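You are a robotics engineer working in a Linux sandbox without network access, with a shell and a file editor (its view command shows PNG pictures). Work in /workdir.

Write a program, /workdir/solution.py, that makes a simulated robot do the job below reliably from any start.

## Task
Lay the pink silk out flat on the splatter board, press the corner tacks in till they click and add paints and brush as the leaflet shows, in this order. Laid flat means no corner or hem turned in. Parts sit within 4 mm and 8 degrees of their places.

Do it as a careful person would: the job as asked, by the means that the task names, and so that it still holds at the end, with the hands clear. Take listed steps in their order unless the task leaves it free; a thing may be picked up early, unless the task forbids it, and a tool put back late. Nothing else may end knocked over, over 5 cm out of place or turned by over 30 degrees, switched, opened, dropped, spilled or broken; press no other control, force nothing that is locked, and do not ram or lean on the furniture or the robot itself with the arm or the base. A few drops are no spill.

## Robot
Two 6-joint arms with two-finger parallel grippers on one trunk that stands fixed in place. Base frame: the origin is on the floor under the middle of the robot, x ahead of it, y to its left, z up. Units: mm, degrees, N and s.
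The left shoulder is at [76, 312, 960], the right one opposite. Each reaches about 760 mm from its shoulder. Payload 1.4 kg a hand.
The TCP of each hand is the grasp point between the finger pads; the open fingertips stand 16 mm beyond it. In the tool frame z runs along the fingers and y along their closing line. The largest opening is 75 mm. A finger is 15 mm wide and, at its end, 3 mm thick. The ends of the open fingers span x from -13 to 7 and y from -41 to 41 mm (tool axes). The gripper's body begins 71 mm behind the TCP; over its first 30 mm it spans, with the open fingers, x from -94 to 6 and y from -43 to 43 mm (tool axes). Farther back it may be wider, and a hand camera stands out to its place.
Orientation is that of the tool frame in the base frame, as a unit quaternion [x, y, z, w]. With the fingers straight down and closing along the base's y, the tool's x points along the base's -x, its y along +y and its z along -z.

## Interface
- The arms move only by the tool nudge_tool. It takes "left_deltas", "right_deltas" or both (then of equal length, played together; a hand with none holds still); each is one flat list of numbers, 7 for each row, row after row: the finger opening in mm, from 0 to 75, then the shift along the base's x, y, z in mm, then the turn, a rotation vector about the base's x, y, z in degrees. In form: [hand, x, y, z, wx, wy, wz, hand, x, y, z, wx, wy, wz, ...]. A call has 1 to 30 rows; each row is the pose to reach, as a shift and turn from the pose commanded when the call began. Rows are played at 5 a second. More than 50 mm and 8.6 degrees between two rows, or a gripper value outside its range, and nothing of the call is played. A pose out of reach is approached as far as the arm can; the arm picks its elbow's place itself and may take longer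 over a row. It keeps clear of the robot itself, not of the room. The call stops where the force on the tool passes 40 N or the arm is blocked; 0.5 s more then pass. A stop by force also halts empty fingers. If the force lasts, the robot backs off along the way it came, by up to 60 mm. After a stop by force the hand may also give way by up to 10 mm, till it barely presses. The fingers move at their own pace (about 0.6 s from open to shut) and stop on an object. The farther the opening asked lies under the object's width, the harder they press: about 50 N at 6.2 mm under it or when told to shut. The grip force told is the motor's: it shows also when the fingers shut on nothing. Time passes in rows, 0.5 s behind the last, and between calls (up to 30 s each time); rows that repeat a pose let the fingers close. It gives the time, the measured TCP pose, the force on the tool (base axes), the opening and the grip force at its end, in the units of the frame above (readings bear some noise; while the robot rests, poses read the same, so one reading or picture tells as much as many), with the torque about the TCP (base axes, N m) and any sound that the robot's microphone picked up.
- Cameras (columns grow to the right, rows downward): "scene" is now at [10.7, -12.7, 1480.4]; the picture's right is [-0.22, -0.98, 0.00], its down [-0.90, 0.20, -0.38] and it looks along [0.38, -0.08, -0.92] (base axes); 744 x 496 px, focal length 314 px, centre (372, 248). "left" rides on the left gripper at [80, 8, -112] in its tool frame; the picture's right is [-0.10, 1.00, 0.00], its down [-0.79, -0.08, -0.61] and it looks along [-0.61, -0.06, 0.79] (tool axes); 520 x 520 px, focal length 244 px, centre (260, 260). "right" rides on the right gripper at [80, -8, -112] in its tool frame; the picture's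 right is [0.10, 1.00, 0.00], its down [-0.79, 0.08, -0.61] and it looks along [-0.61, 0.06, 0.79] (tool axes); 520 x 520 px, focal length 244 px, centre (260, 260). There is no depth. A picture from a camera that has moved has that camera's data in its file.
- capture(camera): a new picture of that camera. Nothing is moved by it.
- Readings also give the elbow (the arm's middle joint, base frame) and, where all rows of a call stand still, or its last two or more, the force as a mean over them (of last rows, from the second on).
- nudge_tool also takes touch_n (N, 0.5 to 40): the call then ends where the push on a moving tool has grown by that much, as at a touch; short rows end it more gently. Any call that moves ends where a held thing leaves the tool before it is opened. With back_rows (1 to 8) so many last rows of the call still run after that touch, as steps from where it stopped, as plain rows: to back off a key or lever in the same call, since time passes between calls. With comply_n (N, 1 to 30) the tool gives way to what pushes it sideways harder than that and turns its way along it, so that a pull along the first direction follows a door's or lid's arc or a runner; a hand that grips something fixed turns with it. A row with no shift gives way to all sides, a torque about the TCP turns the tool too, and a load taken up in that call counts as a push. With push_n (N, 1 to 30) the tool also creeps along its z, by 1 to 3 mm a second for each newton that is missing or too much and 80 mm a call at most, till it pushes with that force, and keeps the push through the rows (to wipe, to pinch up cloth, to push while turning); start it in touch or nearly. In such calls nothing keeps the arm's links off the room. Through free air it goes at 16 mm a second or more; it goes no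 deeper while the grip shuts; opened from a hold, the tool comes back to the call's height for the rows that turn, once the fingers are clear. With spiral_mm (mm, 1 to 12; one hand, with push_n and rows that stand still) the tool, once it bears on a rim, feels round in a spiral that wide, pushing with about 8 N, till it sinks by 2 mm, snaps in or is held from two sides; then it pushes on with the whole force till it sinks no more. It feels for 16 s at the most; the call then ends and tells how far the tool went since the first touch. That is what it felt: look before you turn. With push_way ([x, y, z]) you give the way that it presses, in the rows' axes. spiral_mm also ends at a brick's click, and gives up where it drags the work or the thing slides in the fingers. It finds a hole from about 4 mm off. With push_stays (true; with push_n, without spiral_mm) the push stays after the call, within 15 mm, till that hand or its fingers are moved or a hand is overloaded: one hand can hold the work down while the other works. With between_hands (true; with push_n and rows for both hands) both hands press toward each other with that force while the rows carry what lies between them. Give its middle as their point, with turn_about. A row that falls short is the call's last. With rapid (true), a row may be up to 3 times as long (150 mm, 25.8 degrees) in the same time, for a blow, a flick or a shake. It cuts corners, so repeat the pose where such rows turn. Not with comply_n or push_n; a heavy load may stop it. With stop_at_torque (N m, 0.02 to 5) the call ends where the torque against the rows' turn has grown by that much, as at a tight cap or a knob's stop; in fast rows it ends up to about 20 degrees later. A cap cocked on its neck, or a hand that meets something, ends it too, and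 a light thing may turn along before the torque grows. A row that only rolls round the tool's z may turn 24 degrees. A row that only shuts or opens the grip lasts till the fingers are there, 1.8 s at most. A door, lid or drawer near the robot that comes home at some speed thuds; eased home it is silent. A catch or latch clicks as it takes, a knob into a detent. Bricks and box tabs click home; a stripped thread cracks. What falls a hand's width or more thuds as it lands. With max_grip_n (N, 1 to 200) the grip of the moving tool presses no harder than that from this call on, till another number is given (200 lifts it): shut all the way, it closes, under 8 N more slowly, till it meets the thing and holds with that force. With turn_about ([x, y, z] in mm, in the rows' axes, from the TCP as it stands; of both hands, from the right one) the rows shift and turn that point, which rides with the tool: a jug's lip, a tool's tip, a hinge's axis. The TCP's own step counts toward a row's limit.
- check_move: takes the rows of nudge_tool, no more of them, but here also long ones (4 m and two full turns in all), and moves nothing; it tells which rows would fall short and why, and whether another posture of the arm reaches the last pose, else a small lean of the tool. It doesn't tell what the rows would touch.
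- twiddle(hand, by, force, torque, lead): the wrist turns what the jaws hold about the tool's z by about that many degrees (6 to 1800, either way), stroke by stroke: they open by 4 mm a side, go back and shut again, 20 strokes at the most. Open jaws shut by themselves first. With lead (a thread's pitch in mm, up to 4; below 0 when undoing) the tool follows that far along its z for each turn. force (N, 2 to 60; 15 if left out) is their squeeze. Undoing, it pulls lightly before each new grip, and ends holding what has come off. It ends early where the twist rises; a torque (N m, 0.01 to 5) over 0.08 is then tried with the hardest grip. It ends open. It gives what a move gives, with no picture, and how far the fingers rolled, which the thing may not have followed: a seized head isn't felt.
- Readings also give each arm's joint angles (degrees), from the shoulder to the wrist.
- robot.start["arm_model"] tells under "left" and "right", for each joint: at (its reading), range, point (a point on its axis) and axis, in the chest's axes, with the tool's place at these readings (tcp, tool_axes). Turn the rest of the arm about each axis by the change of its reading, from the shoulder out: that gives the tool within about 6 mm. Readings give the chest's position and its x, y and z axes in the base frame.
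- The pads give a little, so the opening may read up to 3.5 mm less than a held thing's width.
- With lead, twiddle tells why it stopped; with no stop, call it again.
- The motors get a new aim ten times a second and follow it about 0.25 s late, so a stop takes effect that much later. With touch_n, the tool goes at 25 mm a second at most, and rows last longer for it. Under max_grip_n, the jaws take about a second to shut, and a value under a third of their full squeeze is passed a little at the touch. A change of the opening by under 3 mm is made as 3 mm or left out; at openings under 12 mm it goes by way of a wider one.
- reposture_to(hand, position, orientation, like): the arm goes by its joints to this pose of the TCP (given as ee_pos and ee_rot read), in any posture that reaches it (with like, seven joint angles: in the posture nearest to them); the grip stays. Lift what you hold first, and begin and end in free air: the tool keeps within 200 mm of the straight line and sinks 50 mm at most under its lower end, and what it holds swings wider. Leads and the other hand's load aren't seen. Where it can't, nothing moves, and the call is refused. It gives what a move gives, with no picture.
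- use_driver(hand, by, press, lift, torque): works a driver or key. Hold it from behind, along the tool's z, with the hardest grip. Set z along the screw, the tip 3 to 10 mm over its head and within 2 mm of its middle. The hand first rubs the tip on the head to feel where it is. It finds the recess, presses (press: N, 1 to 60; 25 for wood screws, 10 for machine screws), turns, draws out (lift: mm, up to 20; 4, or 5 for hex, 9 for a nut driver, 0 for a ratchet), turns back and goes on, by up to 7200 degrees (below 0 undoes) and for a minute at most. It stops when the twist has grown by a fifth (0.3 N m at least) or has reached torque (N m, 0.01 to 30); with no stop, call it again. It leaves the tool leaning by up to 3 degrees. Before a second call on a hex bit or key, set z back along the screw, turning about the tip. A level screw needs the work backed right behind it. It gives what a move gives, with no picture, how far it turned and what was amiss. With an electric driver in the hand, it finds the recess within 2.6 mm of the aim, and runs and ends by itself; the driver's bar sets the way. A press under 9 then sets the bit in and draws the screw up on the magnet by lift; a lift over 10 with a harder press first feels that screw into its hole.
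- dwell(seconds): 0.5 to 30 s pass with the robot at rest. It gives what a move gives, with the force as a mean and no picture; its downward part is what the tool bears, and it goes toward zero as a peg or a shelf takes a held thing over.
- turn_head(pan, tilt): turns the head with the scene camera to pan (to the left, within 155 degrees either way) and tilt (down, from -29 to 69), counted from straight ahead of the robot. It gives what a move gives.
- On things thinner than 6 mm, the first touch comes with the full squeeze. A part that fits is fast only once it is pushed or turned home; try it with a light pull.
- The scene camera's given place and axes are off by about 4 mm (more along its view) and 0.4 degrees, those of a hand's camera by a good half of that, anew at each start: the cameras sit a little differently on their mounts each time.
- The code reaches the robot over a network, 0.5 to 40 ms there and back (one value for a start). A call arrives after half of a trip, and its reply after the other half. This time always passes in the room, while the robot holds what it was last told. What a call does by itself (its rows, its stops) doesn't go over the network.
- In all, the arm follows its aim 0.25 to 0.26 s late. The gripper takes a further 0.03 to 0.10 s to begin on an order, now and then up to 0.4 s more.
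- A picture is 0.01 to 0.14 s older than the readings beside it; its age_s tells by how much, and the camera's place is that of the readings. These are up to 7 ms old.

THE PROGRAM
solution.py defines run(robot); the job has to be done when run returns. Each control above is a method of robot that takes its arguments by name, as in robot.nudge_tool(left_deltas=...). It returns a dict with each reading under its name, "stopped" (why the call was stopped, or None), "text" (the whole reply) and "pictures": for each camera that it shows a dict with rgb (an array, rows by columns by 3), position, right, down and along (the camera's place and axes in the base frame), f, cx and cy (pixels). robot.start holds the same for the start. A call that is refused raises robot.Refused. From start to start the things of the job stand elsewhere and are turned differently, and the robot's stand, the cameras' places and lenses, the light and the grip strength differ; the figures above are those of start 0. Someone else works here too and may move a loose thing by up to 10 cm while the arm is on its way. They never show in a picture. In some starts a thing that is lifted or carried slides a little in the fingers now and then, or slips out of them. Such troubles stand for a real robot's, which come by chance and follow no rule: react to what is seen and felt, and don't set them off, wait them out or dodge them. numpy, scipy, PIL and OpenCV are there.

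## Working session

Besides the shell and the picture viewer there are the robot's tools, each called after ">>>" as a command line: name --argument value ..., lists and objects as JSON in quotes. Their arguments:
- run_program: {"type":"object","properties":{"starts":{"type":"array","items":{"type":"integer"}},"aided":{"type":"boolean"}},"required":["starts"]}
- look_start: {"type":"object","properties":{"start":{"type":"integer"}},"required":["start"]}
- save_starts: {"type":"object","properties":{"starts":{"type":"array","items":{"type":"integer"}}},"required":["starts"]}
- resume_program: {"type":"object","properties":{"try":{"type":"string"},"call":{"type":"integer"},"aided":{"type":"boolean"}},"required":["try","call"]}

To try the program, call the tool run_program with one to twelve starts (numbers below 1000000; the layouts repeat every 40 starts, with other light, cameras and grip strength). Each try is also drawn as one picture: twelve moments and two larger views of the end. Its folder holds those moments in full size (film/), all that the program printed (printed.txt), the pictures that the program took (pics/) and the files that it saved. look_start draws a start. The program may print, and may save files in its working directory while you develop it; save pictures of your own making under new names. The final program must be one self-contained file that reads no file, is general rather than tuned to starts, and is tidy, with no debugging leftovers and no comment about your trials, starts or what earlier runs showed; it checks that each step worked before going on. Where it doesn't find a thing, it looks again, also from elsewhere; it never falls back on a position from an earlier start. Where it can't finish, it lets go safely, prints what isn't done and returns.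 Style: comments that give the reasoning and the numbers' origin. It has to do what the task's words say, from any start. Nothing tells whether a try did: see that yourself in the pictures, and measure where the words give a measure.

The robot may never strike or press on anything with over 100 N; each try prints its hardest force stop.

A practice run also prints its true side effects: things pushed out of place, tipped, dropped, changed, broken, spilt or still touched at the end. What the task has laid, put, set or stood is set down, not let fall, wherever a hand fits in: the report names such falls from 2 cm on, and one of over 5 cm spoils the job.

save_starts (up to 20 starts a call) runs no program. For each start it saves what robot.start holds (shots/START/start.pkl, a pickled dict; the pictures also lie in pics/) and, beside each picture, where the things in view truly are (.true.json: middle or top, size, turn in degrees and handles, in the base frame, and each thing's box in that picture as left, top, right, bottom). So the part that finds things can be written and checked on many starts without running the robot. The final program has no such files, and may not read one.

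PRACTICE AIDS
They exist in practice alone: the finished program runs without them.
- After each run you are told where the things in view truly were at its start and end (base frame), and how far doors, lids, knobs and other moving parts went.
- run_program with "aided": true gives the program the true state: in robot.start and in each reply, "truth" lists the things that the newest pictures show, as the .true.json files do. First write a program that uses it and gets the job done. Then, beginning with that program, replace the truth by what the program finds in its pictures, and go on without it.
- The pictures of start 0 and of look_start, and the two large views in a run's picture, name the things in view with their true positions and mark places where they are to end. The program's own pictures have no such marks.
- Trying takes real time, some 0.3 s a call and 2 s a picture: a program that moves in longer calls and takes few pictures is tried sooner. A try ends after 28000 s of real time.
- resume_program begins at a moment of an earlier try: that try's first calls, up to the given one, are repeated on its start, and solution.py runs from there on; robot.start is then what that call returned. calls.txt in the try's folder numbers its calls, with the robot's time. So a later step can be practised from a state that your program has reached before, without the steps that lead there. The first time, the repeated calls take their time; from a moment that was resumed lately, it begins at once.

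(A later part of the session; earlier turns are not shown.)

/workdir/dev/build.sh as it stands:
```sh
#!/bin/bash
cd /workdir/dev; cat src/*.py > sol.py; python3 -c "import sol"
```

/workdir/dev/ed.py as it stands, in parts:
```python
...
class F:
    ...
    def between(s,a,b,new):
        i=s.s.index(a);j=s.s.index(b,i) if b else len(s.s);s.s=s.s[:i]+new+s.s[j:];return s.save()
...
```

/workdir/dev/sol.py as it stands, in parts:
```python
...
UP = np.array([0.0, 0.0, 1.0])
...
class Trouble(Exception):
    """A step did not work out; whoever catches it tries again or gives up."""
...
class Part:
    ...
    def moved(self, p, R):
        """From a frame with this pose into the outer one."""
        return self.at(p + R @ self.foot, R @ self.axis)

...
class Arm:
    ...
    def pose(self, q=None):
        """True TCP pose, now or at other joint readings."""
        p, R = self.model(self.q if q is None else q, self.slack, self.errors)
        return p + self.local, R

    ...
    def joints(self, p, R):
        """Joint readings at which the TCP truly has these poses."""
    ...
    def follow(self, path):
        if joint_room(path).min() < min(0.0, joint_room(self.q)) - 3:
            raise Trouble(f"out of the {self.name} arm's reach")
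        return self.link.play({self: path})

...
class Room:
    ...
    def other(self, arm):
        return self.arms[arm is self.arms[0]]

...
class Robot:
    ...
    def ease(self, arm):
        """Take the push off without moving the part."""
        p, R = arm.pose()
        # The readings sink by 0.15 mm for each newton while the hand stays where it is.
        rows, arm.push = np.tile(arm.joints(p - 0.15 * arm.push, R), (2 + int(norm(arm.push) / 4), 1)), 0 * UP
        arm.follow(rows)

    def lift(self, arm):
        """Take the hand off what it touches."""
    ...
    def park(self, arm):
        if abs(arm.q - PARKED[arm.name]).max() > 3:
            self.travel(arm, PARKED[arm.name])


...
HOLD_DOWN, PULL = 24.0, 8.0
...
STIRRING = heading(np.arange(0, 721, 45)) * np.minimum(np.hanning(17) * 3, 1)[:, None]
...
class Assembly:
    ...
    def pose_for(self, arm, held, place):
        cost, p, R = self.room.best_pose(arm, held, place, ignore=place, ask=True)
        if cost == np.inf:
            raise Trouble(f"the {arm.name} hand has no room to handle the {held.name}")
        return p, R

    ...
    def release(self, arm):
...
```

```bash
cd /workdir; dev/o '039*' 170 150 | grep -v '^$' | head -120; ls runs/039*; ls runs/039*/film
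```

```text
== 039_start61
[187 295s] found <tack [38. 517.2 -1.1] tilt 1@-175 q0.93 err [1. -0.8 -0.1] t0>
[187 295s] found <tack [-162.3 451.2 -1. ] tilt 0@175 q0.89 err [0.7 -0.8 -0. ] t0>
[187 295s] found <tack [-110.9 317.2 4.2] tilt 0@108 q0.88 err [0.1 -0.8 0.2] t0>
[187 295s] found <tack [-190.7 297.6 -0.8] tilt 1@112 q0.85 err [0.3 -0.4 0.2] t0>
[187 295s] found <brush [-20.1 456. -6.5] tilt 90@-2 q0.93 err [3.9 -1. -0.5] t90>
[187 295s] found <yellow pot [90. 291.8 0.1] tilt 0@141 q0.88 err [-0. -1.2 0.1] t0>
[187 295s] found <black pot [188.8 318.7 0.2] tilt 0@157 q0.94 err [-0.2 -1.3 0.2] t0>
[187 295s] found <blue pot [81.1 398.7 -0.7] tilt 1@-112 q0.94 err [0.1 -1.3 -0.7] t0>
[187 295s] found <red pot [133.1 506.7 -0.8] tilt 0@-53 q0.93 err [0.1 -1.3 -0.8] t0>
[191 314s] examined 2 <tack [-111.2 317.3 4.7] tilt 0@80 q0.87 err [-0.2 -0.7 0.7] t0> [-0.3 0.1 0.5]
[191 314s] plan 4.82 right 35.0 [-131. 95. 9.] [0. 0. 1.]
[198 330s] before pick <tack [-109.7 320. 4.5] tilt 0@24 q0.91 err [1.3 2. 0.5] t0> [1.4 2.8 -0.1]
[202 333s] before pick <tack [-109.6 320.4 4.3] tilt 0@47 q1.00 err [1.4 2.4 0.3] t0> [0.1 0.3 -0.2]
[207 337s] hold block [-96. 375. -2.] 19.61 59.0 [-27.7 13.7 4.8]
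[213 347s] gripped 15.3 [1.1 -1. -2.1] <tack [-109.6 320.4 4.3] tilt 0@47 q99.00 err [1.4 2.4 0.3] t0>
[214 351s] rise 1.6 [-3.3 -4.8 -8.1] <tack [-109.5 322.1 6. ] tilt 1@-30 q0.00 err [1.5 5.1 1. ] t0>
[215 355s] rise 2.8 [1. -0.7 -8.9] <tack [-108.9 321.5 7.2] tilt 0@-24 q0.00 err [1.1 5.5 1.2] t0>
[216 359s] rise 2.87 [-0.2 -1.4 -8.5] <tack [-108.8 321. 7.2] tilt 0@-17 q0.00 err [0.2 5. 1.2] t0>
[217 363s] rise 2.88 [0.8 0.1 -6.9] <tack [-109. 320.8 7.2] tilt 0@-1 q0.00 err [0. 5.8 2.2] t0>
[218 367s] rise 3.43 [-1.1 -3. -7.5] <tack [-108.4 319.9 7.8] tilt 0@-22 q0.00 err [-0.4 4.9 1.8] t1>
[219 371s] rise 3.65 [-1.2 -2. -8.2] <tack [-108.1 319.6 8. ] tilt 0@-11 q0.00 err [-0.1 5.6 1. ] t1>
[220 375s] rise 4.55 [-0.5 -1.7 -8.1] <tack [-108.3 319.7 8.9] tilt 0@-39 q0.00 err [-1.3 5.7 0.9] t1>
[221 379s] rise 4.42 [-0.2 -2. -7.3] <tack [-108.2 319.3 8.8] tilt 0@40 q0.00 err [-1.2 6.3 1.8] t1>
[222 383s] rise 5.2 [-1.3 -3.4 -7.3] <tack [-107.8 319.3 9.5] tilt 0@69 q0.00 err [-1.8 6.3 1.5] t1>
[223 387s] rise 4.82 [-0. -1.6 -7.6] <tack [-107.5 318.7 9.1] tilt 0@69 q0.00 err [-1.5 6.7 1.1] t1>
[224 391s] rise 5.13 [-1.7 -5.4 -9.2] <tack [-107.5 318.6 9.5] tilt 0@81 q0.00 err [-1.5 6.6 1.5] t1>
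[225 394s] rise 6.61 [-1.9 -5.6 -7.4] <tack [-107. 318.3 10.9] tilt 0@74 q0.00 err [-2. 6.3 1.9] t1>
[226 398s] rise 6.43 [-0.1 -2.1 -7.3] <tack [-106.8 317.8 10.7] tilt 0@90 q0.00 err [-1.8 6.8 1.7] t1>
[227 402s] rise 6.53 [-0.7 -2.9 -7.6] <tack [-106.4 317.5 10.8] tilt 0@92 q0.00 err [-1.4 6.5 1.8] t1>
[228 406s] rise 6.25 [-0.6 -3.4 -6.9] <tack [-106.1 317. 10.6] tilt 0@85 q0.00 err [-1.1 6. 1.6] t1>
[237 421s] TROUBLE the tack sticks in its block
[269 477s] seated <tack [131. -95. 9.] tilt 0@0 q0.00 err [239. -395. -2.] t9>
[269 477s] seated <tack [131. -95. 9.] tilt 0@0 q0.00 err [239. -395. -2.] t9>
[269 477s] seat checked tack 2 False
[269 477s] found <tack [-107.2 300.1 10.4] tilt 8@17 q0.99 err [0.8 0.1 -0.6] t9>
[269 477s] found <tack [-190.9 297.3 0. ] tilt 1@154 q0.97 err [0.1 -0.7 1. ] t0>
[269 477s] found <tack [38.3 516.8 0.4] tilt 0@-51 q0.93 err [1.3 -1.2 1.4] t0>
[269 477s] found <tack [-161.9 451.4 -1. ] tilt 0@109 q0.87 err [1.1 -0.6 0. ] t0>
[269 477s] found <brush [-22.1 455.7 -5.5] tilt 90@-2 q0.89 err [1.9 -1.3 0.5] t90>
[269 477s] found <yellow pot [89.9 292.1 0.3] tilt 0@-20 q0.89 err [-0.1 -0.9 0.3] t0>
[269 477s] found <black pot [188.6 318.6 1.1] tilt 0@166 q0.89 err [-0.4 -1.4 1.1] t0>
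[269 477s] found <blue pot [81.1 398.8 -0.2] tilt 1@-76 q0.91 err [0.1 -1.2 -0.2] t0>
[269 477s] found <red pot [132.6 506.5 -0. ] tilt 0@-61 q0.87 err [-0.4 -1.5 -0. ] t0>
[274 508s] examined 2 <tack [-107.6 299.8 10.7] tilt 8@14 q1.00 err [0.4 -0.2 -0.3] t9> [-0.4 -0.3 0.4]
[274 508s] plan 6.66 right 55.0 [-131. 95. 9.] [0. 0. 1.]
[279 522s] before pick <tack [-107.7 299.6 11. ] tilt 8@6 q0.97 err [0.3 -0.4 -0. ] t9> [-0.1 0.2 0.2]
[282 524s] before pick <tack [-108.7 299.1 11.1] tilt 9@10 q0.82 err [-0.7 -0.9 0.1] t9> [-1.2 -0.7 0.2]
[287 528s] hold block [-133.1 334.4 -2. ] 21.32 50.0 [-24.5 16.2 11.9]
[293 538s] gripped 15.3 [-2.7 -4.1 -4.6] <tack [-108.7 299.1 11.1] tilt 9@10 q99.00 err [-1.7 -0.9 0.1] t10>
[294 542s] rise 1.08 [-0.5 -1.7 -5.6] <tack [-107.5 298.9 12.2] tilt 9@11 q0.00 err [-0.5 -1.1 1.2] t10>
[295 546s] rise 1.28 [-1. -1.8 -4.7] <tack [-107.9 299.1 12.4] tilt 9@11 q0.00 err [-0.9 -0.9 1.4] t10>
[296 550s] rise 1.62 [0.7 0.5 -4.8] <tack [-108.7 299.3 12.7] tilt 9@12 q0.00 err [-1.7 -0.7 0.7] t9>
[297 554s] rise 1.94 [-0.2 -0.1 -6.2] <tack [-108.6 299.3 13. ] tilt 9@12 q0.00 err [-1.6 -0.7 1. ] t9>
[298 557s] rise 2.48 [-2. -2.7 -4.6] <tack [-108.7 299.1 13.6] tilt 9@11 q0.00 err [-1.7 -0.9 1.6] t8>
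[299 561s] rise 2.81 [-1.2 -2. -4.1] <tack [-108.7 299.2 13.9] tilt 9@12 q0.00 err [-1.7 -0.8 1.9] t8>
[300 565s] rise 3.02 [-0.1 -0.5 -4.9] <tack [-108.4 298.9 14.1] tilt 9@11 q0.00 err [-2.4 -1.1 1.1] t8>
[301 569s] rise 3.25 [0.1 -0.6 -6.9] <tack [-107.9 298.7 14.3] tilt 9@12 q0.00 err [-1.9 -1.3 1.3] t7>
[302 573s] rise 3.51 [-1.3 -1. -7.2] <tack [-108.2 298.6 14.6] tilt 9@12 q0.00 err [-2.2 -1.4 1.6] t7>
[303 577s] rise 3.62 [-0.5 -1.4 -7.8] <tack [-107.9 298.9 14.7] tilt 9@11 q0.00 err [-1.9 -1.1 1.7] t7>
[304 581s] rise 3.67 [-1.7 -2. -7.4] <tack [-107.7 298.8 14.8] tilt 9@11 q0.00 err [-1.7 -1.2 0.8] t7>
[305 585s] rise 3.78 [-1.9 -1.1 -7.3] <tack [-107.9 298.8 14.9] tilt 9@12 q0.00 err [-1.9 -1.2 0.9] t7>
[306 589s] rise 4.22 [-1. -1.7 -7.1] <tack [-108. 299.1 15.3] tilt 9@11 q0.00 err [-2. -0.9 1.3] t7>
[307 593s] rise 4.73 [-0.3 0.4 -9.1] <tack [-107.8 299.1 15.8] tilt 9@10 q0.00 err [-1.8 -0.9 1.8] t6>
[308 597s] rise 4.96 [1. 0.1 -6.5] <tack [-107.9 299. 16. ] tilt 9@11 q0.00 err [-1.9 -1. 1. ] t6>
[317 611s] TROUBLE the tack sticks in its block
[349 668s] seated <tack [131. -95. 9.] tilt 0@0 q0.00 err [236. -393. -6.] t15>
[349 668s] seated <tack [131. -95. 9.] tilt 0@0 q0.00 err [236. -393. -6.] t15>
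[349 668s] seat checked tack 2 False
[349 668s] found <tack [37. 517.6 -0.7] tilt 1@-159 q0.93 err [-0. -0.4 0.3] t0>
[349 668s] found <tack [-104.6 297.8 15.1] tilt 14@28 q0.88 err [0.4 -0.2 0.1] t15>
[349 668s] found <tack [-190.8 297.6 -0.2] tilt 0@-97 q0.81 err [0.2 -0.4 0.8] t0>
[349 668s] found <tack [-162.8 451.5 -0.6] tilt 0@-46 q0.74 err [0.2 -0.5 0.4] t0>
[349 668s] found <brush [-23.4 456.5 -5.9] tilt 90@-2 q0.93 err [0.6 -0.5 0.1] t90>
[349 668s] found <yellow pot [89.8 292.2 0.1] tilt 1@-128 q0.90 err [-0.2 -0.8 0.1] t0>
[349 668s] found <black pot [189.1 319.1 -0.3] tilt 0@-160 q0.98 err [0.1 -0.9 -0.3] t0>
[349 668s] found <blue pot [80.7 399.1 -0.7] tilt 0@5 q0.85 err [-0.3 -0.9 -0.7] t0>
[349 668s] found <red pot [132.4 507.2 -0.8] tilt 0@-148 q0.91 err [-0.6 -0.8 -0.8] t0>
[354 696s] examined 2 <tack [-104.3 297.8 14.5] tilt 14@32 q0.99 err [0.7 -0.2 -0.5] t15> [0.3 -0. -0.6]
[354 696s] plan 14.43 right 55.0 [-131. 95. 9.] [0. 0. 1.]
[359 710s] before pick <tack [-104.7 297.9 15.1] tilt 14@28 q0.92 err [0.3 -0.1 0.1] t15> [-0.3 0.4 0.6]
[364 713s] before pick <tack [-105.2 297.4 15.4] tilt 14@27 q0.97 err [-0.2 -0.6 0.4] t15> [-0.7 -0.5 0.3]
[366 715s] hold block [-130.8 336.9 -2. ] 24.97 59.0 [-32.7 17.4 16.5]
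[372 725s] gripped 15.6 [0.2 1.1 0.4] <tack [-105.2 297.4 15.4] tilt 14@27 q99.00 err [-0.2 -0.6 0.4] t15>
[373 729s] rise 49.19 [-2.4 -2.1 -1. ] <tack [-89.8 327. 64.7] tilt 9@-4 q0.00 err [0.2 -1. -0.3] t10>
[385 749s] held <tack [-130.8 96.1 61.3] tilt 3@58 q0.98 err [0.2 0.1 -0.7] t2> 15.6 2
[388 750s] held <tack [-131.8 92.4 29.1] tilt 1@29 q0.92 err [0.2 -0.6 -0.9] t0> 15.6 2
[398 760s] down [-0.7 -0.7 -1.1] [-0.7 0.2 1.8] <tack [-131.7 94.2 7.9] tilt 0@38 q0.00 err [-0.7 -0.8 -1.1] t1>
 [401] None heard: snap
[401 763s] pressed 15 [-1.8 -3.2 15.3] True <tack [-133.4 93.7 3.1] tilt 0@-36 q0.00 err [-2.4 -1.3 -4.9] t1>
[407 767s] seated <tack [-130.9 95. 7.3] tilt 2@-115 q0.88 err [0.1 0. -0.7] t0>
calls.txt
film
film.png
out.txt
pics
printed.txt
replies.pkl
solution.py
views.pkl
00_283s.png
01_283s.png
02_329s.png
03_367s.png
04_408s.png
05_434s.png
06_458s.png
07_526s.png
08_589s.png
09_624s.png
10_696s.png
11_767s.png
```

```bash
cd /workdir/dev; cat > /tmp/e.py <<'EOF'
from ed import F
F('70').between('''        # The head creeps in the fingers as the pin does''','''    def pose_for(''','''        # The head creeps in the fingers as the pin does in the wood, so after 18 mm it is gripped anew.
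        for radius in np.minimum(np.linspace(2.5, 6, 45), 3.5):
            arm.push = PULL * UP
            arm.follow(arm.joints(p + rise * UP + radius * STIRRING, R))
            rise = arm.pose()[0][2] - p[2]
            log("rise", rise, arm.force, arm.held.moved(*arm.pose()))
            if rise > 18:
                break
        robot.ease(arm)
        # Once the pin is out, the soft arm springs up by 25 mm or more.
        if rise < 25:
            self.release(arm)
        robot.lift(self.room.other(arm))
        robot.park(self.room.other(arm))
        arm.touching = False
        if not arm.held:
            raise Trouble("the tack sticks in its block")

''')
EOF
cat ed.py; python3 /tmp/e.py 2>&1 || PYTHONPATH=. python3 /tmp/e.py; ./build.sh; sed -n '/def work_loose/,/def pose_for/p' sol.py; cat ../solution.py
```

```text
"""tiny edit helpers: F('40').sub(a,b).between(a,b,new).save()"""
import glob
class F:
    def __init__(s,k):s.p=glob.glob(f'/workdir/dev/src/{k}*.py')[0];s.s=open(s.p).read()
    def sub(s,a,b):
        assert a in s.s,('missing',a[:60]);s.s=s.s.replace(a,b);return s.save()
    def between(s,a,b,new):
        i=s.s.index(a);j=s.s.index(b,i) if b else len(s.s);s.s=s.s[:i]+new+s.s[j:];return s.save()
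    def save(s):open(s.p,'w').write(s.s);return s
Traceback (most recent call last):
  File "/tmp/e.py", line 1, in <module>
    from ed import F
ModuleNotFoundError: No module named 'ed'
    def work_loose(self, arm):
        """Stir the held tack under a pull till the block lets it go, and take the other hand off that."""
        robot, (p, R), rise = self.robot, arm.pose(), 0.0
        arm.touching = True
        # The head creeps in the fingers as the pin does in the wood, so after 18 mm it is gripped anew.
        for radius in np.minimum(np.linspace(2.5, 6, 45), 3.5):
            arm.push = PULL * UP
            arm.follow(arm.joints(p + rise * UP + radius * STIRRING, R))
            rise = arm.pose()[0][2] - p[2]
            log("rise", rise, arm.force, arm.held.moved(*arm.pose()))
            if rise > 18:
                break
        robot.ease(arm)
        # Once the pin is out, the soft arm springs up by 25 mm or more.
        if rise < 25:
            self.release(arm)
        robot.lift(self.room.other(arm))
        robot.park(self.room.other(arm))
        arm.touching = False
        if not arm.held:
            raise Trouble("the tack sticks in its block")

    def pose_for(self, arm, held, place):
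import sys,traceback; sys.path.insert(0,'/workdir/dev')
import rec,sol
def run(robot):
    robot=rec.start(robot)
    try:
        a=rec.restore('034_start61',176,robot);a.robot.link.reply=robot.start
        for _ in range(5):
          try:
            a.recover();a.survey()
            t=max([p for p in a.room.loose if p.shape is sol.TACK],key=lambda p:p.centre[2]);t.quality=99
            a.bring(sol.GOALS[3]);break
          except sol.Trouble as t:sol.log('TROUBLE',t)
    except Exception: sol.log(traceback.format_exc()[-700:])
```

>>> resume_program --try "034_start61" --call 176 --aided true

```text
start 61: the program ran to its end; ended at 594 s after 159 calls; force stops 0; side effects: none; picture: runs/040_start61/film.png
truly, at the start (base frame, mm): pink silk middle [413.0, -391.0, 757.0], its own corners [[439.0, -329.0, 740.0], [452.0, -458.0, 740.0], [343.0, -490.0, 740.0], [347.0, -278.0, 742.0]], 43% lying open; splatter board top [450.0, -90.0, 760.0], turned -90.0 degrees; red paint pot middle [583.0, 418.0, 760.0], turned -154.0 degrees; blue paint pot middle [531.0, 310.0, 760.0], turned 72.0 degrees; black paint pot middle [639.0, 230.0, 760.0], turned 75.0 degrees; yellow paint pot middle [540.0, 203.0, 760.0], turned -36.0 degrees; white splatter brush middle [426.0, 367.0, 754.0], turned -92.0 degrees; silk tack middle [487.0, 428.0, 759.0], turned 33.0 degrees; silk tack middle [259.0, 208.0, 759.0], turned -156.0 degrees; silk tack middle [287.0, 362.0, 759.0], turned -44.0 degrees; silk tack middle [339.0, 228.0, 764.0], turned 70.0 degrees; brush rest middle [420.0, 368.0, 747.0], turned -92.0 degrees; tack block middle [355.0, 260.0, 749.0], turned -91.0 degrees
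truly, at the end (base frame, mm): pink silk middle [451.0, -90.0, 760.0], its own corners [[574.0, 34.0, 760.0], [574.0, -214.0, 760.0], [326.0, -213.0, 760.0], [327.0, 34.0, 761.0]], 100% lying open; splatter board top [450.0, -90.0, 760.0], turned -90.0 degrees; red paint pot middle [583.0, 418.0, 760.0], turned -154.0 degrees; blue paint pot middle [531.0, 310.0, 760.0], turned 72.0 degrees; black paint pot middle [639.0, 230.0, 760.0], turned 75.0 degrees; yellow paint pot middle [540.0, 203.0, 760.0], turned -36.0 degrees; white splatter brush middle [426.0, 367.0, 754.0], turned -92.0 degrees; silk tack middle [487.0, 428.0, 759.0], turned 33.0 degrees; silk tack middle [259.0, 208.0, 759.0], turned -156.0 degrees; silk tack middle [287.0, 362.0, 759.0], turned -44.0 degrees; silk tack middle [319.0, 5.0, 768.0], turned 82.0 degrees; tack block middle [357.0, 251.0, 749.0], turned -86.0 degrees; brush rest middle [420.0, 368.0, 747.0], turned -92.0 degrees
```

```bash
cd /workdir; dev/o '040*' 130 150 | grep -v '^$' | grep -v found | awk 'NR%2==0 || !/rise/' | cut -c1-125
```

```text
== 040_start61
[191 315s] examined 2 <tack [-111.2 317.1 4.6] tilt 0@98 q0.87 err [-0.2 -0.9 0.6] t0> [-0.2 -0.1 0.1]
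[191 315s] plan 4.85 right 35.0 [-131. 95. 9.] [0. 0. 1.]
[199 331s] before pick <tack [-110.2 319.9 4.6] tilt 0@43 q0.89 err [0.8 1.9 0.6] t0> [1. 2.8 -0.1]
[204 334s] before pick <tack [-109.2 321.1 4.6] tilt 0@24 q0.99 err [1.8 3.1 0.6] t0> [0.9 1.3 0.1]
[209 338s] hold block [-110.2 375. -2. ] 19.22 59.0 [-26.9 13.3 5.1]
[216 350s] gripped 15.3 [0.6 0.9 2.5] <tack [-109.2 321.1 4.6] tilt 0@24 q99.00 err [1.8 3.1 0.6] t0>
[217 354s] rise 2.01 [1.1 1.1 -6. ] <tack [-108. 322.2 6.7] tilt 0@-66 q0.00 err [3. 4.2 1.7] t0>
[219 361s] rise 2.71 [-1.1 -1.5 -8.8] <tack [-108.2 321.9 7.3] tilt 0@-65 q0.00 err [1.8 4.9 1.3] t0>
[221 369s] rise 4.83 [-0.9 -3.3 -6.9] <tack [-108.1 321.9 9.5] tilt 1@-98 q0.00 err [1.9 5.9 1.5] t2>
[223 377s] rise 7.24 [-0.8 -2.5 -8.1] <tack [-108.2 322. 11.9] tilt 0@-71 q0.00 err [0.8 7. 2.9] t2>
[225 385s] rise 8.38 [-0.8 -2.6 -7.3] <tack [-107.5 321.7 13. ] tilt 0@-96 q0.00 err [0.5 6.7 2. ] t3>
[227 393s] rise 11.07 [-0.6 -2.1 -7.4] <tack [-106.8 321.7 15.7] tilt 0@-123 q0.00 err [1.2 6.7 2.7] t4>
[229 401s] rise 13.29 [-1.5 -2.3 -8.2] <tack [-106.6 321.6 17.9] tilt 0@-127 q0.00 err [0.4 7.6 1.9] t5>
[231 408s] rise 16.2 [-0. -2. -7.9] <tack [-106.3 321.8 20.9] tilt 1@-130 q0.00 err [0.7 7.8 1.9] t7>
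[241 427s] TROUBLE the tack sticks in its block
[273 483s] seated <tack [131. -95. 9.] tilt 0@0 q0.00 err [238. -403. -5.] t0>
[273 483s] seated <tack [131. -95. 9.] tilt 0@0 q0.00 err [238. -403. -5.] t0>
[273 483s] seat checked tack 2 False
[278 512s] examined 2 <tack [-106.8 307.5 14.2] tilt 1@179 q0.87 err [0.2 -0.5 0.2] t0> [-0.4 -0.4 0.3]
[278 512s] plan 6.31 right 55.0 [-131. 95. 9.] [0. 0. 1.]
[284 527s] before pick <tack [-106.7 307.2 15.4] tilt 2@-124 q0.96 err [0.3 -0.8 1.4] t0> [0.2 0.1 1.3]
[289 530s] before pick <tack [-107.4 306.9 14.6] tilt 1@-131 q0.81 err [-0.4 -1.1 0.6] t0> [-0.7 -0.4 -0.9]
[292 533s] hold block [-79.3 334.6 -2. ] 14.39 41.0 [-25.1 15.7 15.1]
[298 544s] gripped 15.6 [-0.2 -0.6 -0.7] <tack [-107.4 306.9 14.6] tilt 1@-131 q99.00 err [-0.4 -1.1 -0.4] t0>
[299 548s] rise 1.67 [1. 0.2 -5.8] <tack [-107.5 307.8 16.2] tilt 2@-121 q0.00 err [-0.5 -0.2 1.2] t0>
[301 556s] rise 34.82 [-1.7 -3.2 -1.5] <tack [-102.7 322.6 50. ] tilt 6@-116 q0.00 err [4.3 -0.4 1. ] t2>
[313 576s] held <tack [-128. 97.6 61.5] tilt 6@62 q0.93 err [-0. -0.4 -0.5] t8> 15.6 2
[316 577s] held <tack [-132.1 92. 27.4] tilt 3@55 q0.93 err [0.9 -0. -0.6] t2> 15.6 2
[326 586s] down [-0.5 -0.5 -1.3] [0.1 -0.4 1.2] <tack [-131.5 94.5 7.7] tilt 0@48 q0.00 err [-0.5 -0.5 -1.3] t1>
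 [329] None heard: snap
[329 589s] pressed 15 [-2. -4.1 16.4] True <tack [-133. 93.5 2.6] tilt 0@-26 q0.00 err [-2. -1.5 -5.4] t0>
[335 594s] seated <tack [-130.7 95.1 7.3] tilt 1@-123 q0.78 err [0.3 0.1 -0.7] t0>
```

```bash
cd /workdir
dev/build.sh; cp dev/stub_full.py solution.py; cat solution.py; df -h /workdir | tail -1
```

```text
import sys,traceback; sys.path.insert(0,'/workdir/dev')
import rec,sol
def run(robot):
    robot=rec.start(robot)
    try: sol.run(robot)
    except Exception: sol.log(traceback.format_exc()[-700:])
/dev/vda        252G   13G   69G  16% /
```

>>> run_program --starts '[60,61,67,71,72,74,76,78,79,117,185,90]' --aided true

```text
start 60: the program ran to its end; ended at 1828 s after 1081 calls; force stops 0; side effects: none; picture: runs/041_start60/film.png
truly, at the start (base frame, mm): pink silk middle [463.0, -341.0, 757.0], its own corners [[489.0, -279.0, 740.0], [502.0, -409.0, 740.0], [393.0, -441.0, 740.0], [397.0, -228.0, 742.0]], 43% lying open; splatter board top [500.0, -40.0, 760.0], turned -90.0 degrees; red paint pot middle [698.0, 334.0, 760.0], turned 122.0 degrees; blue paint pot middle [321.0, 208.0, 760.0], turned 152.0 degrees; black paint pot middle [364.0, 406.0, 760.0], turned -75.0 degrees; yellow paint pot middle [587.0, 226.0, 760.0], turned -67.0 degrees; white splatter brush middle [606.0, 438.0, 754.0], turned -93.0 degrees; silk tack middle [542.0, 306.0, 759.0], turned 174.0 degrees; silk tack middle [466.0, 456.0, 759.0], turned -72.0 degrees; silk tack middle [421.0, 213.0, 757.0], turned -75.0 degrees; silk tack middle [494.0, 227.0, 756.0], turned 55.0 degrees; tack block middle [390.0, 305.0, 749.0], turned -90.0 degrees; brush rest middle [600.0, 439.0, 747.0], turned -93.0 degrees
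truly, at the end (base frame, mm): pink silk middle [501.0, -40.0, 761.0], its own corners [[626.0, 84.0, 760.0], [624.0, -164.0, 760.0], [376.0, -164.0, 761.0], [378.0, 84.0, 761.0]], 100% lying open; splatter board top [500.0, -40.0, 760.0], turned -90.0 degrees; red paint pot middle [554.0, 158.0, 769.0], turned 102.0 degrees; blue paint pot middle [497.0, 158.0, 769.0], turned -153.0 degrees; black paint pot middle [439.0, 158.0, 769.0], turned -155.0 degrees; yellow paint pot middle [381.0, 158.0, 769.0], turned -2.0 degrees; white splatter brush middle [617.0, 158.0, 841.0], turned -140.0 degrees; silk tack middle [631.0, -135.0, 768.0], turned 75.0 degrees; silk tack middle [369.0, -135.0, 768.0], turned -142.0 degrees; silk tack middle [369.0, 55.0, 768.0], turned -22.0 degrees; silk tack middle [631.0, 55.0, 768.0], turned -9.0 degrees; tack block middle [390.0, 305.0, 749.0], turned -90.0 degrees

start 61: the program ran to its end; ended at 1623 s after 1023 calls; force stops 0; side effects: none; picture: runs/041_start61/film.png
truly, at the start (base frame, mm): pink silk middle [413.0, -391.0, 757.0], its own corners [[439.0, -329.0, 740.0], [452.0, -458.0, 740.0], [343.0, -490.0, 740.0], [347.0, -278.0, 742.0]], 43% lying open; splatter board top [450.0, -90.0, 760.0], turned -90.0 degrees; red paint pot middle [583.0, 418.0, 760.0], turned -154.0 degrees; blue paint pot middle [531.0, 310.0, 760.0], turned 72.0 degrees; black paint pot middle [639.0, 230.0, 760.0], turned 75.0 degrees; yellow paint pot middle [540.0, 203.0, 760.0], turned -36.0 degrees; white splatter brush middle [426.0, 367.0, 754.0], turned -92.0 degrees; silk tack middle [487.0, 428.0, 759.0], turned 33.0 degrees; silk tack middle [259.0, 208.0, 759.0], turned -156.0 degrees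; silk tack middle [287.0, 362.0, 759.0], turned -44.0 degrees; silk tack middle [339.0, 228.0, 764.0], turned 70.0 degrees; brush rest middle [420.0, 368.0, 747.0], turned -92.0 degrees; tack block middle [355.0, 260.0, 749.0], turned -91.0 degrees
truly, at the end (base frame, mm): pink silk middle [450.0, -90.0, 761.0], its own corners [[573.0, 35.0, 760.0], [575.0, -212.0, 760.0], [327.0, -215.0, 760.0], [324.0, 34.0, 761.0]], 100% lying open; splatter board top [450.0, -90.0, 760.0], turned -90.0 degrees; red paint pot middle [504.0, 108.0, 769.0], turned -179.0 degrees; blue paint pot middle [447.0, 109.0, 769.0], turned 113.0 degrees; black paint pot middle [389.0, 108.0, 769.0], turned 85.0 degrees; yellow paint pot middle [331.0, 109.0, 769.0], turned -55.0 degrees; white splatter brush middle [567.0, 109.0, 841.0], turned -135.0 degrees; silk tack middle [581.0, 5.0, 768.0], turned -66.0 degrees; silk tack middle [581.0, -185.0, 768.0], turned 137.0 degrees; silk tack middle [319.0, -185.0, 768.0], turned -170.0 degrees; silk tack middle [319.0, 5.0, 768.0], turned 149.0 degrees; brush rest middle [420.0, 368.0, 747.0], turned -92.0 degrees; tack block middle [355.0, 257.0, 749.0], turned -85.0 degrees

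start 67: the program ran to its end; ended at 882 s after 627 calls; force stops 0; side effects: none; picture: runs/041_start67/film.png
truly, at the start (base frame, mm): pink silk middle [363.0, -391.0, 757.0], its own corners [[389.0, -329.0, 740.0], [402.0, -458.0, 740.0], [293.0, -490.0, 740.0], [297.0, -278.0, 742.0]], 43% lying open; splatter board top [400.0, -90.0, 760.0], turned -90.0 degrees; red paint pot middle [254.0, 362.0, 760.0], turned -151.0 degrees; blue paint pot middle [466.0, 231.0, 760.0], turned 90.0 degrees; black paint pot middle [323.0, 424.0, 760.0], turned -172.0 degrees; yellow paint pot middle [495.0, 289.0, 760.0], turned 63.0 degrees; white splatter brush middle [384.0, 362.0, 754.0], turned -78.0 degrees; silk tack middle [482.0, 164.0, 757.0], turned -12.0 degrees; silk tack middle [395.0, 260.0, 759.0], turned -90.0 degrees; silk tack middle [360.0, 153.0, 766.0], turned -142.0 degrees; silk tack middle [562.0, 264.0, 759.0], turned -66.0 degrees; tack block middle [290.0, 255.0, 749.0], turned -90.0 degrees; brush rest middle [378.0, 361.0, 747.0], turned -78.0 degrees
truly, at the end (base frame, mm): pink silk middle [401.0, -89.0, 760.0], its own corners [[523.0, 36.0, 760.0], [525.0, -211.0, 760.0], [277.0, -213.0, 760.0], [277.0, 35.0, 760.0]], 100% lying open; splatter board top [400.0, -90.0, 760.0], turned -90.0 degrees; red paint pot middle [454.0, 108.0, 769.0], turned 156.0 degrees; blue paint pot middle [397.0, 108.0, 769.0], turned 30.0 degrees; black paint pot middle [339.0, 108.0, 769.0], turned 118.0 degrees; yellow paint pot middle [280.0, 108.0, 769.0], turned 74.0 degrees; white splatter brush middle [518.0, 108.0, 841.0], turned -125.0 degrees; silk tack middle [531.0, 5.0, 768.0], turned -134.0 degrees; silk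 tack middle [269.0, 5.0, 768.0], turned 7.0 degrees; silk tack middle [531.0, -185.0, 768.0], turned 163.0 degrees; silk tack middle [269.0, -185.0, 768.0], turned -130.0 degrees; brush rest middle [378.0, 361.0, 747.0], turned -78.0 degrees; tack block middle [290.0, 255.0, 749.0], turned -90.0 degrees

start 71: the program ran to its end; ended at 812 s after 609 calls; force stops 0; side effects: none; picture: runs/041_start71/film.png
truly, at the start (base frame, mm): pink silk middle [363.0, -391.0, 757.0], its own corners [[389.0, -329.0, 740.0], [402.0, -458.0, 740.0], [293.0, -490.0, 740.0], [297.0, -278.0, 742.0]], 43% lying open; splatter board top [400.0, -90.0, 760.0], turned -90.0 degrees; red paint pot middle [525.0, 338.0, 760.0], turned 85.0 degrees; blue paint pot middle [607.0, 186.0, 760.0], turned -56.0 degrees; black paint pot middle [638.0, 260.0, 760.0], turned 99.0 degrees; yellow paint pot middle [499.0, 183.0, 760.0], turned 56.0 degrees; white splatter brush middle [388.0, 349.0, 754.0], turned -94.0 degrees; silk tack middle [406.0, 265.0, 759.0], turned 35.0 degrees; silk tack middle [246.0, 376.0, 759.0], turned -28.0 degrees; silk tack middle [216.0, 205.0, 759.0], turned 141.0 degrees; silk tack middle [425.0, 163.0, 757.0], turned -62.0 degrees; tack block middle [290.0, 255.0, 749.0], turned -90.0 degrees; brush rest middle [382.0, 350.0, 747.0], turned -94.0 degrees
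truly, at the end (base frame, mm): pink silk middle [401.0, -90.0, 760.0], its own corners [[524.0, 34.0, 760.0], [524.0, -214.0, 760.0], [275.0, -213.0, 760.0], [278.0, 35.0, 761.0]], 100% lying open; splatter board top [400.0, -90.0, 760.0], turned -90.0 degrees; red paint pot middle [454.0, 108.0, 769.0], turned 91.0 degrees; blue paint pot middle [396.0, 108.0, 769.0], turned -41.0 degrees; black paint pot middle [338.0, 108.0, 769.0], turned 103.0 degrees; yellow paint pot middle [280.0, 108.0, 769.0], turned -18.0 degrees; white splatter brush middle [518.0, 108.0, 841.0], turned -126.0 degrees; silk tack middle [531.0, -185.0, 768.0], turned -10.0 degrees; silk tack middle [531.0, 5.0, 768.0], turned -147.0 degrees; silk tack middle [269.0, 5.0, 768.0], turned 86.0 degrees; silk tack middle [269.0, -185.0, 768.0], turned -164.0 degrees; brush rest middle [382.0, 349.0, 747.0], turned -95.0 degrees; tack block middle [290.0, 255.0, 749.0], turned -90.0 degrees

start 72: the program ran to its end; ended at 1056 s after 775 calls; force stops 0; side effects: none; picture: runs/041_start72/film.png
truly, at the start (base frame, mm): pink silk middle [413.0, -491.0, 757.0], its own corners [[439.0, -429.0, 740.0], [452.0, -558.0, 740.0], [343.0, -590.0, 740.0], [347.0, -378.0, 742.0]], 43% lying open; splatter board top [450.0, -190.0, 760.0], turned -90.0 degrees; red paint pot middle [708.0, 71.0, 760.0], turned -1.0 degrees; blue paint pot middle [587.0, 249.0, 760.0], turned -30.0 degrees; black paint pot middle [341.0, 313.0, 760.0], turned 40.0 degrees; yellow paint pot middle [545.0, 106.0, 760.0], turned -85.0 degrees; white splatter brush middle [462.0, 282.0, 754.0], turned -63.0 degrees; silk tack middle [263.0, 296.0, 759.0], turned -9.0 degrees; silk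 tack middle [419.0, 78.0, 759.0], turned 148.0 degrees; silk tack middle [457.0, 168.0, 759.0], turned -68.0 degrees; silk tack middle [303.0, 211.0, 756.0], turned 9.0 degrees; tack block middle [334.0, 144.0, 749.0], turned -89.0 degrees; brush rest middle [456.0, 280.0, 747.0], turned -63.0 degrees
truly, at the end (base frame, mm): pink silk middle [449.0, -191.0, 761.0], its own corners [[573.0, -67.0, 760.0], [573.0, -314.0, 760.0], [325.0, -315.0, 760.0], [325.0, -67.0, 761.0]], 100% lying open; splatter board top [450.0, -190.0, 760.0], turned -90.0 degrees; red paint pot middle [505.0, 9.0, 769.0], turned 39.0 degrees; blue paint pot middle [447.0, 8.0, 769.0], turned -15.0 degrees; black paint pot middle [388.0, 9.0, 769.0], turned 61.0 degrees; yellow paint pot middle [331.0, 9.0, 769.0], turned -81.0 degrees; white splatter brush middle [569.0, 8.0, 841.0], turned -125.0 degrees; silk tack middle [581.0, -95.0, 768.0], turned -88.0 degrees; silk tack middle [319.0, -285.0, 768.0], turned -140.0 degrees; silk tack middle [581.0, -285.0, 768.0], turned -122.0 degrees; silk tack middle [319.0, -95.0, 768.0], turned -72.0 degrees; brush rest middle [457.0, 280.0, 747.0], turned -63.0 degrees

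start 74: the program ran to its end; ended at 855 s after 614 calls; force stops 0; side effects: none; picture: runs/041_start74/film.png
truly, at the start (base frame, mm): pink silk middle [363.0, -341.0, 757.0], its own corners [[389.0, -279.0, 740.0], [402.0, -408.0, 740.0], [293.0, -440.0, 740.0], [297.0, -228.0, 742.0]], 43% lying open; splatter board top [400.0, -40.0, 760.0], turned -90.0 degrees; red paint pot middle [465.0, 346.0, 760.0], turned -84.0 degrees; blue paint pot middle [453.0, 473.0, 760.0], turned -96.0 degrees; black paint pot middle [418.0, 276.0, 760.0], turned 1.0 degrees; yellow paint pot middle [513.0, 219.0, 760.0], turned -40.0 degrees; white splatter brush middle [363.0, 420.0, 754.0], turned -90.0 degrees; silk tack middle [443.0, 213.0, 757.0], turned -48.0 degrees; silk tack middle [539.0, 375.0, 759.0], turned 25.0 degrees; silk tack middle [317.0, 203.0, 766.0], turned 20.0 degrees; silk tack middle [227.0, 227.0, 759.0], turned -72.0 degrees; brush rest middle [357.0, 421.0, 747.0], turned -90.0 degrees; tack block middle [290.0, 305.0, 749.0], turned -90.0 degrees
truly, at the end (base frame, mm): pink silk middle [399.0, -38.0, 761.0], its own corners [[523.0, 86.0, 760.0], [523.0, -161.0, 760.0], [277.0, -163.0, 760.0], [275.0, 85.0, 761.0]], 100% lying open; splatter board top [400.0, -40.0, 760.0], turned -90.0 degrees; red paint pot middle [454.0, 158.0, 769.0], turned -98.0 degrees; blue paint pot middle [396.0, 158.0, 769.0], turned -161.0 degrees; black paint pot middle [338.0, 158.0, 769.0], turned 15.0 degrees; yellow paint pot middle [281.0, 159.0, 769.0], turned -125.0 degrees; white splatter brush middle [518.0, 158.0, 841.0], turned -122.0 degrees; silk tack middle [269.0, 55.0, 768.0], turned -35.0 degrees; silk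 tack middle [531.0, -135.0, 768.0], turned -25.0 degrees; silk tack middle [269.0, -135.0, 768.0], turned -5.0 degrees; silk tack middle [531.0, 55.0, 768.0], turned -149.0 degrees; brush rest middle [357.0, 420.0, 747.0], turned -90.0 degrees; tack block middle [290.0, 305.0, 749.0], turned -90.0 degrees

start 76: the program ran to its end; ended at 885 s after 658 calls; force stops 0; side effects: none; picture: runs/041_start76/film.png
truly, at the start (base frame, mm): pink silk middle [413.0, -491.0, 757.0], its own corners [[439.0, -429.0, 740.0], [452.0, -559.0, 740.0], [343.0, -591.0, 740.0], [347.0, -378.0, 742.0]], 43% lying open; splatter board top [450.0, -190.0, 760.0], turned -90.0 degrees; red paint pot middle [509.0, 196.0, 760.0], turned 18.0 degrees; blue paint pot middle [612.0, 124.0, 760.0], turned 85.0 degrees; black paint pot middle [319.0, 262.0, 760.0], turned -91.0 degrees; yellow paint pot middle [545.0, 90.0, 760.0], turned 129.0 degrees; white splatter brush middle [436.0, 262.0, 754.0], turned -97.0 degrees; silk tack middle [650.0, 249.0, 759.0], turned -19.0 degrees; silk tack middle [441.0, 135.0, 759.0], turned -25.0 degrees; silk tack middle [433.0, 84.0, 756.0], turned -173.0 degrees; silk tack middle [379.0, 322.0, 759.0], turned -97.0 degrees; tack block middle [340.0, 155.0, 749.0], turned -90.0 degrees; brush rest middle [430.0, 263.0, 747.0], turned -97.0 degrees
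truly, at the end (base frame, mm): pink silk middle [450.0, -191.0, 760.0], its own corners [[573.0, -67.0, 760.0], [574.0, -314.0, 760.0], [326.0, -314.0, 760.0], [325.0, -67.0, 760.0]], 100% lying open; splatter board top [450.0, -190.0, 760.0], turned -90.0 degrees; red paint pot middle [505.0, 8.0, 769.0], turned 83.0 degrees; blue paint pot middle [447.0, 8.0, 769.0], turned 80.0 degrees; black paint pot middle [389.0, 9.0, 769.0], turned -86.0 degrees; yellow paint pot middle [331.0, 8.0, 769.0], turned 156.0 degrees; white splatter brush middle [569.0, 8.0, 841.0], turned -125.0 degrees; silk tack middle [319.0, -285.0, 768.0], turned -74.0 degrees; silk tack middle [581.0, -285.0, 768.0], turned -100.0 degrees; silk tack middle [319.0, -95.0, 768.0], turned 147.0 degrees; silk tack middle [581.0, -95.0, 768.0], turned -85.0 degrees; brush rest middle [430.0, 263.0, 747.0], turned -97.0 degrees; tack block middle [340.0, 155.0, 749.0], turned -90.0 degrees

start 78: the program ran to its end; ended at 1362 s after 893 calls; force stops 0; side effects: none; picture: runs/041_start78/film.png
truly, at the start (base frame, mm): pink silk middle [463.0, -441.0, 757.0], its own corners [[489.0, -379.0, 740.0], [502.0, -509.0, 740.0], [393.0, -541.0, 740.0], [397.0, -328.0, 742.0]], 43% lying open; splatter board top [500.0, -140.0, 760.0], turned -90.0 degrees; red paint pot middle [353.0, 331.0, 760.0], turned -125.0 degrees; blue paint pot middle [481.0, 233.0, 760.0], turned 65.0 degrees; black paint pot middle [542.0, 234.0, 760.0], turned -26.0 degrees; yellow paint pot middle [763.0, 194.0, 760.0], turned 94.0 degrees; white splatter brush middle [568.0, 311.0, 754.0], turned -95.0 degrees; silk tack middle [461.0, 124.0, 756.0], turned -1.0 degrees; silk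 tack middle [607.0, 226.0, 759.0], turned 18.0 degrees; silk tack middle [354.0, 129.0, 759.0], turned -67.0 degrees; silk tack middle [549.0, 128.0, 756.0], turned -134.0 degrees; tack block middle [390.0, 205.0, 749.0], turned -90.0 degrees; brush rest middle [562.0, 312.0, 747.0], turned -95.0 degrees
truly, at the end (base frame, mm): pink silk middle [500.0, -140.0, 760.0], its own corners [[625.0, -17.0, 760.0], [622.0, -265.0, 760.0], [375.0, -262.0, 760.0], [379.0, -14.0, 761.0]], 100% lying open; splatter board top [500.0, -140.0, 760.0], turned -90.0 degrees; red paint pot middle [556.0, 58.0, 769.0], turned -144.0 degrees; blue paint pot middle [497.0, 59.0, 769.0], turned 65.0 degrees; black paint pot middle [439.0, 57.0, 769.0], turned -21.0 degrees; yellow paint pot middle [771.0, 195.0, 760.0], turned 95.0 degrees; white splatter brush middle [568.0, 311.0, 754.0], turned -95.0 degrees; silk tack middle [369.0, -45.0, 768.0], turned -5.0 degrees; silk tack middle [369.0, -235.0, 768.0], turned -39.0 degrees; silk tack middle [631.0, -235.0, 768.0], turned -152.0 degrees; silk tack middle [631.0, -45.0, 768.0], turned -179.0 degrees; tack block middle [390.0, 205.0, 749.0], turned -90.0 degrees

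start 79: the program ran to its end; ended at 1016 s after 741 calls; force stops 0; side effects: none; picture: runs/041_start79/film.png
truly, at the start (base frame, mm): pink silk middle [413.0, -391.0, 757.0], its own corners [[439.0, -329.0, 740.0], [452.0, -458.0, 740.0], [343.0, -490.0, 740.0], [347.0, -278.0, 742.0]], 43% lying open; splatter board top [450.0, -90.0, 760.0], turned -90.0 degrees; red paint pot middle [463.0, 231.0, 760.0], turned -23.0 degrees; blue paint pot middle [585.0, 397.0, 760.0], turned 148.0 degrees; black paint pot middle [644.0, 222.0, 760.0], turned 117.0 degrees; yellow paint pot middle [484.0, 307.0, 760.0], turned -10.0 degrees; white splatter brush middle [456.0, 370.0, 754.0], turned -94.0 degrees; silk tack middle [295.0, 393.0, 759.0], turned -157.0 degrees; silk tack middle [290.0, 194.0, 757.0], turned 91.0 degrees; silk tack middle [541.0, 229.0, 759.0], turned 116.0 degrees; silk tack middle [274.0, 263.0, 756.0], turned -179.0 degrees; brush rest middle [450.0, 371.0, 747.0], turned -94.0 degrees; tack block middle [342.0, 252.0, 749.0], turned -102.0 degrees
truly, at the end (base frame, mm): pink silk middle [450.0, -89.0, 760.0], its own corners [[574.0, 35.0, 760.0], [574.0, -213.0, 760.0], [325.0, -212.0, 760.0], [325.0, 35.0, 762.0]], 100% lying open; splatter board top [450.0, -90.0, 760.0], turned -90.0 degrees; red paint pot middle [504.0, 108.0, 769.0], turned 38.0 degrees; blue paint pot middle [446.0, 108.0, 769.0], turned 128.0 degrees; black paint pot middle [390.0, 108.0, 769.0], turned 117.0 degrees; yellow paint pot middle [331.0, 108.0, 769.0], turned -64.0 degrees; white splatter brush middle [568.0, 108.0, 841.0], turned -124.0 degrees; silk tack middle [581.0, 5.0, 768.0], turned 108.0 degrees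; silk tack middle [581.0, -185.0, 768.0], turned 16.0 degrees; silk tack middle [319.0, -185.0, 768.0], turned 45.0 degrees; silk tack middle [319.0, 5.0, 768.0], turned -128.0 degrees; brush rest middle [450.0, 371.0, 747.0], turned -94.0 degrees; tack block middle [342.0, 252.0, 749.0], turned -102.0 degrees

start 117: the program ran to its end; ended at 975 s after 685 calls; force stops 0; side effects: none; picture: runs/041_start117/film.png
truly, at the start (base frame, mm): pink silk middle [313.0, -291.0, 757.0], its own corners [[339.0, -229.0, 740.0], [352.0, -359.0, 740.0], [243.0, -391.0, 740.0], [247.0, -178.0, 742.0]], 43% lying open; splatter board top [350.0, 10.0, 760.0], turned -90.0 degrees; red paint pot middle [239.0, 498.0, 760.0], turned 176.0 degrees; blue paint pot middle [584.0, 335.0, 760.0], turned -178.0 degrees; black paint pot middle [486.0, 407.0, 760.0], turned -133.0 degrees; yellow paint pot middle [437.0, 325.0, 760.0], turned -145.0 degrees; white splatter brush middle [425.0, 472.0, 754.0], turned -92.0 degrees; silk tack middle [358.0, 288.0, 756.0], turned -34.0 degrees; silk tack middle [461.0, 263.0, 757.0], turned -28.0 degrees; silk tack middle [371.0, 542.0, 759.0], turned 25.0 degrees; silk tack middle [178.0, 492.0, 759.0], turned 162.0 degrees; tack block middle [240.0, 355.0, 749.0], turned -90.0 degrees; brush rest middle [419.0, 472.0, 747.0], turned -92.0 degrees; splatter board leaflet middle [650.0, -72.0, 873.0], turned -88.0 degrees
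truly, at the end (base frame, mm): pink silk middle [350.0, 9.0, 761.0], its own corners [[473.0, 134.0, 760.0], [474.0, -114.0, 760.0], [226.0, -114.0, 760.0], [227.0, 133.0, 761.0]], 100% lying open; splatter board top [350.0, 10.0, 760.0], turned -90.0 degrees; red paint pot middle [405.0, 208.0, 769.0], turned 175.0 degrees; blue paint pot middle [347.0, 208.0, 769.0], turned 176.0 degrees; black paint pot middle [289.0, 208.0, 769.0], turned -78.0 degrees; yellow paint pot middle [231.0, 208.0, 769.0], turned -160.0 degrees; white splatter brush middle [468.0, 208.0, 841.0], turned -136.0 degrees; silk tack middle [481.0, -85.0, 768.0], turned -124.0 degrees; silk tack middle [219.0, 105.0, 768.0], turned 25.0 degrees; silk tack middle [219.0, -85.0, 768.0], turned -68.0 degrees; silk tack middle [481.0, 105.0, 768.0], turned -40.0 degrees; tack block middle [240.0, 355.0, 749.0], turned -90.0 degrees; brush rest middle [419.0, 470.0, 747.0], turned -92.0 degrees

start 185: the program ran to its end; ended at 872 s after 664 calls; force stops 0; side effects: none; picture: runs/041_start185/film.png
truly, at the start (base frame, mm): pink silk middle [463.0, -291.0, 757.0], its own corners [[489.0, -229.0, 740.0], [502.0, -359.0, 740.0], [393.0, -391.0, 740.0], [397.0, -178.0, 742.0]], 43% lying open; splatter board top [500.0, 10.0, 760.0], turned -90.0 degrees; red paint pot middle [663.0, 401.0, 760.0], turned -70.0 degrees; blue paint pot middle [404.0, 519.0, 760.0], turned -36.0 degrees; black paint pot middle [324.0, 490.0, 760.0], turned 162.0 degrees; yellow paint pot middle [643.0, 284.0, 760.0], turned 1.0 degrees; white splatter brush middle [459.0, 461.0, 754.0], turned -92.0 degrees; silk tack middle [566.0, 285.0, 756.0], turned 162.0 degrees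; silk tack middle [373.0, 263.0, 757.0], turned -149.0 degrees; silk tack middle [364.0, 337.0, 764.0], turned 96.0 degrees; silk tack middle [508.0, 354.0, 759.0], turned -129.0 degrees; tack block middle [389.0, 368.0, 749.0], turned -84.0 degrees; brush rest middle [453.0, 462.0, 747.0], turned -92.0 degrees
truly, at the end (base frame, mm): pink silk middle [501.0, 10.0, 760.0], its own corners [[625.0, 132.0, 760.0], [623.0, -116.0, 760.0], [375.0, -113.0, 760.0], [378.0, 136.0, 762.0]], 100% lying open; splatter board top [500.0, 10.0, 760.0], turned -90.0 degrees; red paint pot middle [554.0, 208.0, 769.0], turned -75.0 degrees; blue paint pot middle [497.0, 208.0, 769.0], turned -118.0 degrees; black paint pot middle [438.0, 208.0, 769.0], turned 157.0 degrees; yellow paint pot middle [381.0, 208.0, 769.0], turned 31.0 degrees; white splatter brush middle [618.0, 207.0, 841.0], turned -120.0 degrees; silk tack middle [631.0, -85.0, 768.0], turned 76.0 degrees; silk tack middle [631.0, 105.0, 768.0], turned 108.0 degrees; silk tack middle [369.0, 105.0, 768.0], turned 41.0 degrees; silk tack middle [369.0, -85.0, 768.0], turned 166.0 degrees; tack block middle [388.0, 368.0, 749.0], turned -84.0 degrees; brush rest middle [454.0, 461.0, 747.0], turned -92.0 degrees

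start 90: the program ran to its end; ended at 889 s after 671 calls; force stops 0; side effects: none; picture: runs/041_start90/film.png
truly, at the start (base frame, mm): pink silk middle [413.0, -341.0, 757.0], its own corners [[439.0, -279.0, 740.0], [452.0, -409.0, 740.0], [343.0, -441.0, 740.0], [347.0, -228.0, 742.0]], 43% lying open; splatter board top [450.0, -40.0, 760.0], turned -90.0 degrees; red paint pot middle [596.0, 338.0, 760.0], turned -150.0 degrees; blue paint pot middle [551.0, 257.0, 760.0], turned 49.0 degrees; black paint pot middle [317.0, 473.0, 760.0], turned 168.0 degrees; yellow paint pot middle [324.0, 218.0, 760.0], turned -1.0 degrees; white splatter brush middle [469.0, 409.0, 754.0], turned -95.0 degrees; silk tack middle [482.0, 214.0, 757.0], turned 107.0 degrees; silk tack middle [340.0, 337.0, 764.0], turned 92.0 degrees; silk tack middle [444.0, 321.0, 759.0], turned 20.0 degrees; silk tack middle [659.0, 398.0, 759.0], turned -101.0 degrees; tack block middle [313.0, 308.0, 749.0], turned -88.0 degrees; brush rest middle [463.0, 410.0, 747.0], turned -95.0 degrees
truly, at the end (base frame, mm): pink silk middle [450.0, -40.0, 761.0], its own corners [[574.0, 82.0, 760.0], [573.0, -164.0, 760.0], [326.0, -163.0, 760.0], [327.0, 83.0, 761.0]], 100% lying open; splatter board top [450.0, -40.0, 760.0], turned -90.0 degrees; red paint pot middle [504.0, 158.0, 769.0], turned -175.0 degrees; blue paint pot middle [446.0, 158.0, 769.0], turned 54.0 degrees; black paint pot middle [388.0, 158.0, 769.0], turned 117.0 degrees; yellow paint pot middle [331.0, 158.0, 769.0], turned 89.0 degrees; white splatter brush middle [568.0, 158.0, 841.0], turned -126.0 degrees; silk tack middle [581.0, 55.0, 768.0], turned 50.0 degrees; silk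 tack middle [319.0, 55.0, 768.0], turned 17.0 degrees; silk tack middle [319.0, -135.0, 768.0], turned -55.0 degrees; silk tack middle [581.0, -135.0, 768.0], turned -167.0 degrees; tack block middle [313.0, 308.0, 749.0], turned -88.0 degrees; brush rest middle [463.0, 410.0, 747.0], turned -96.0 degrees
```

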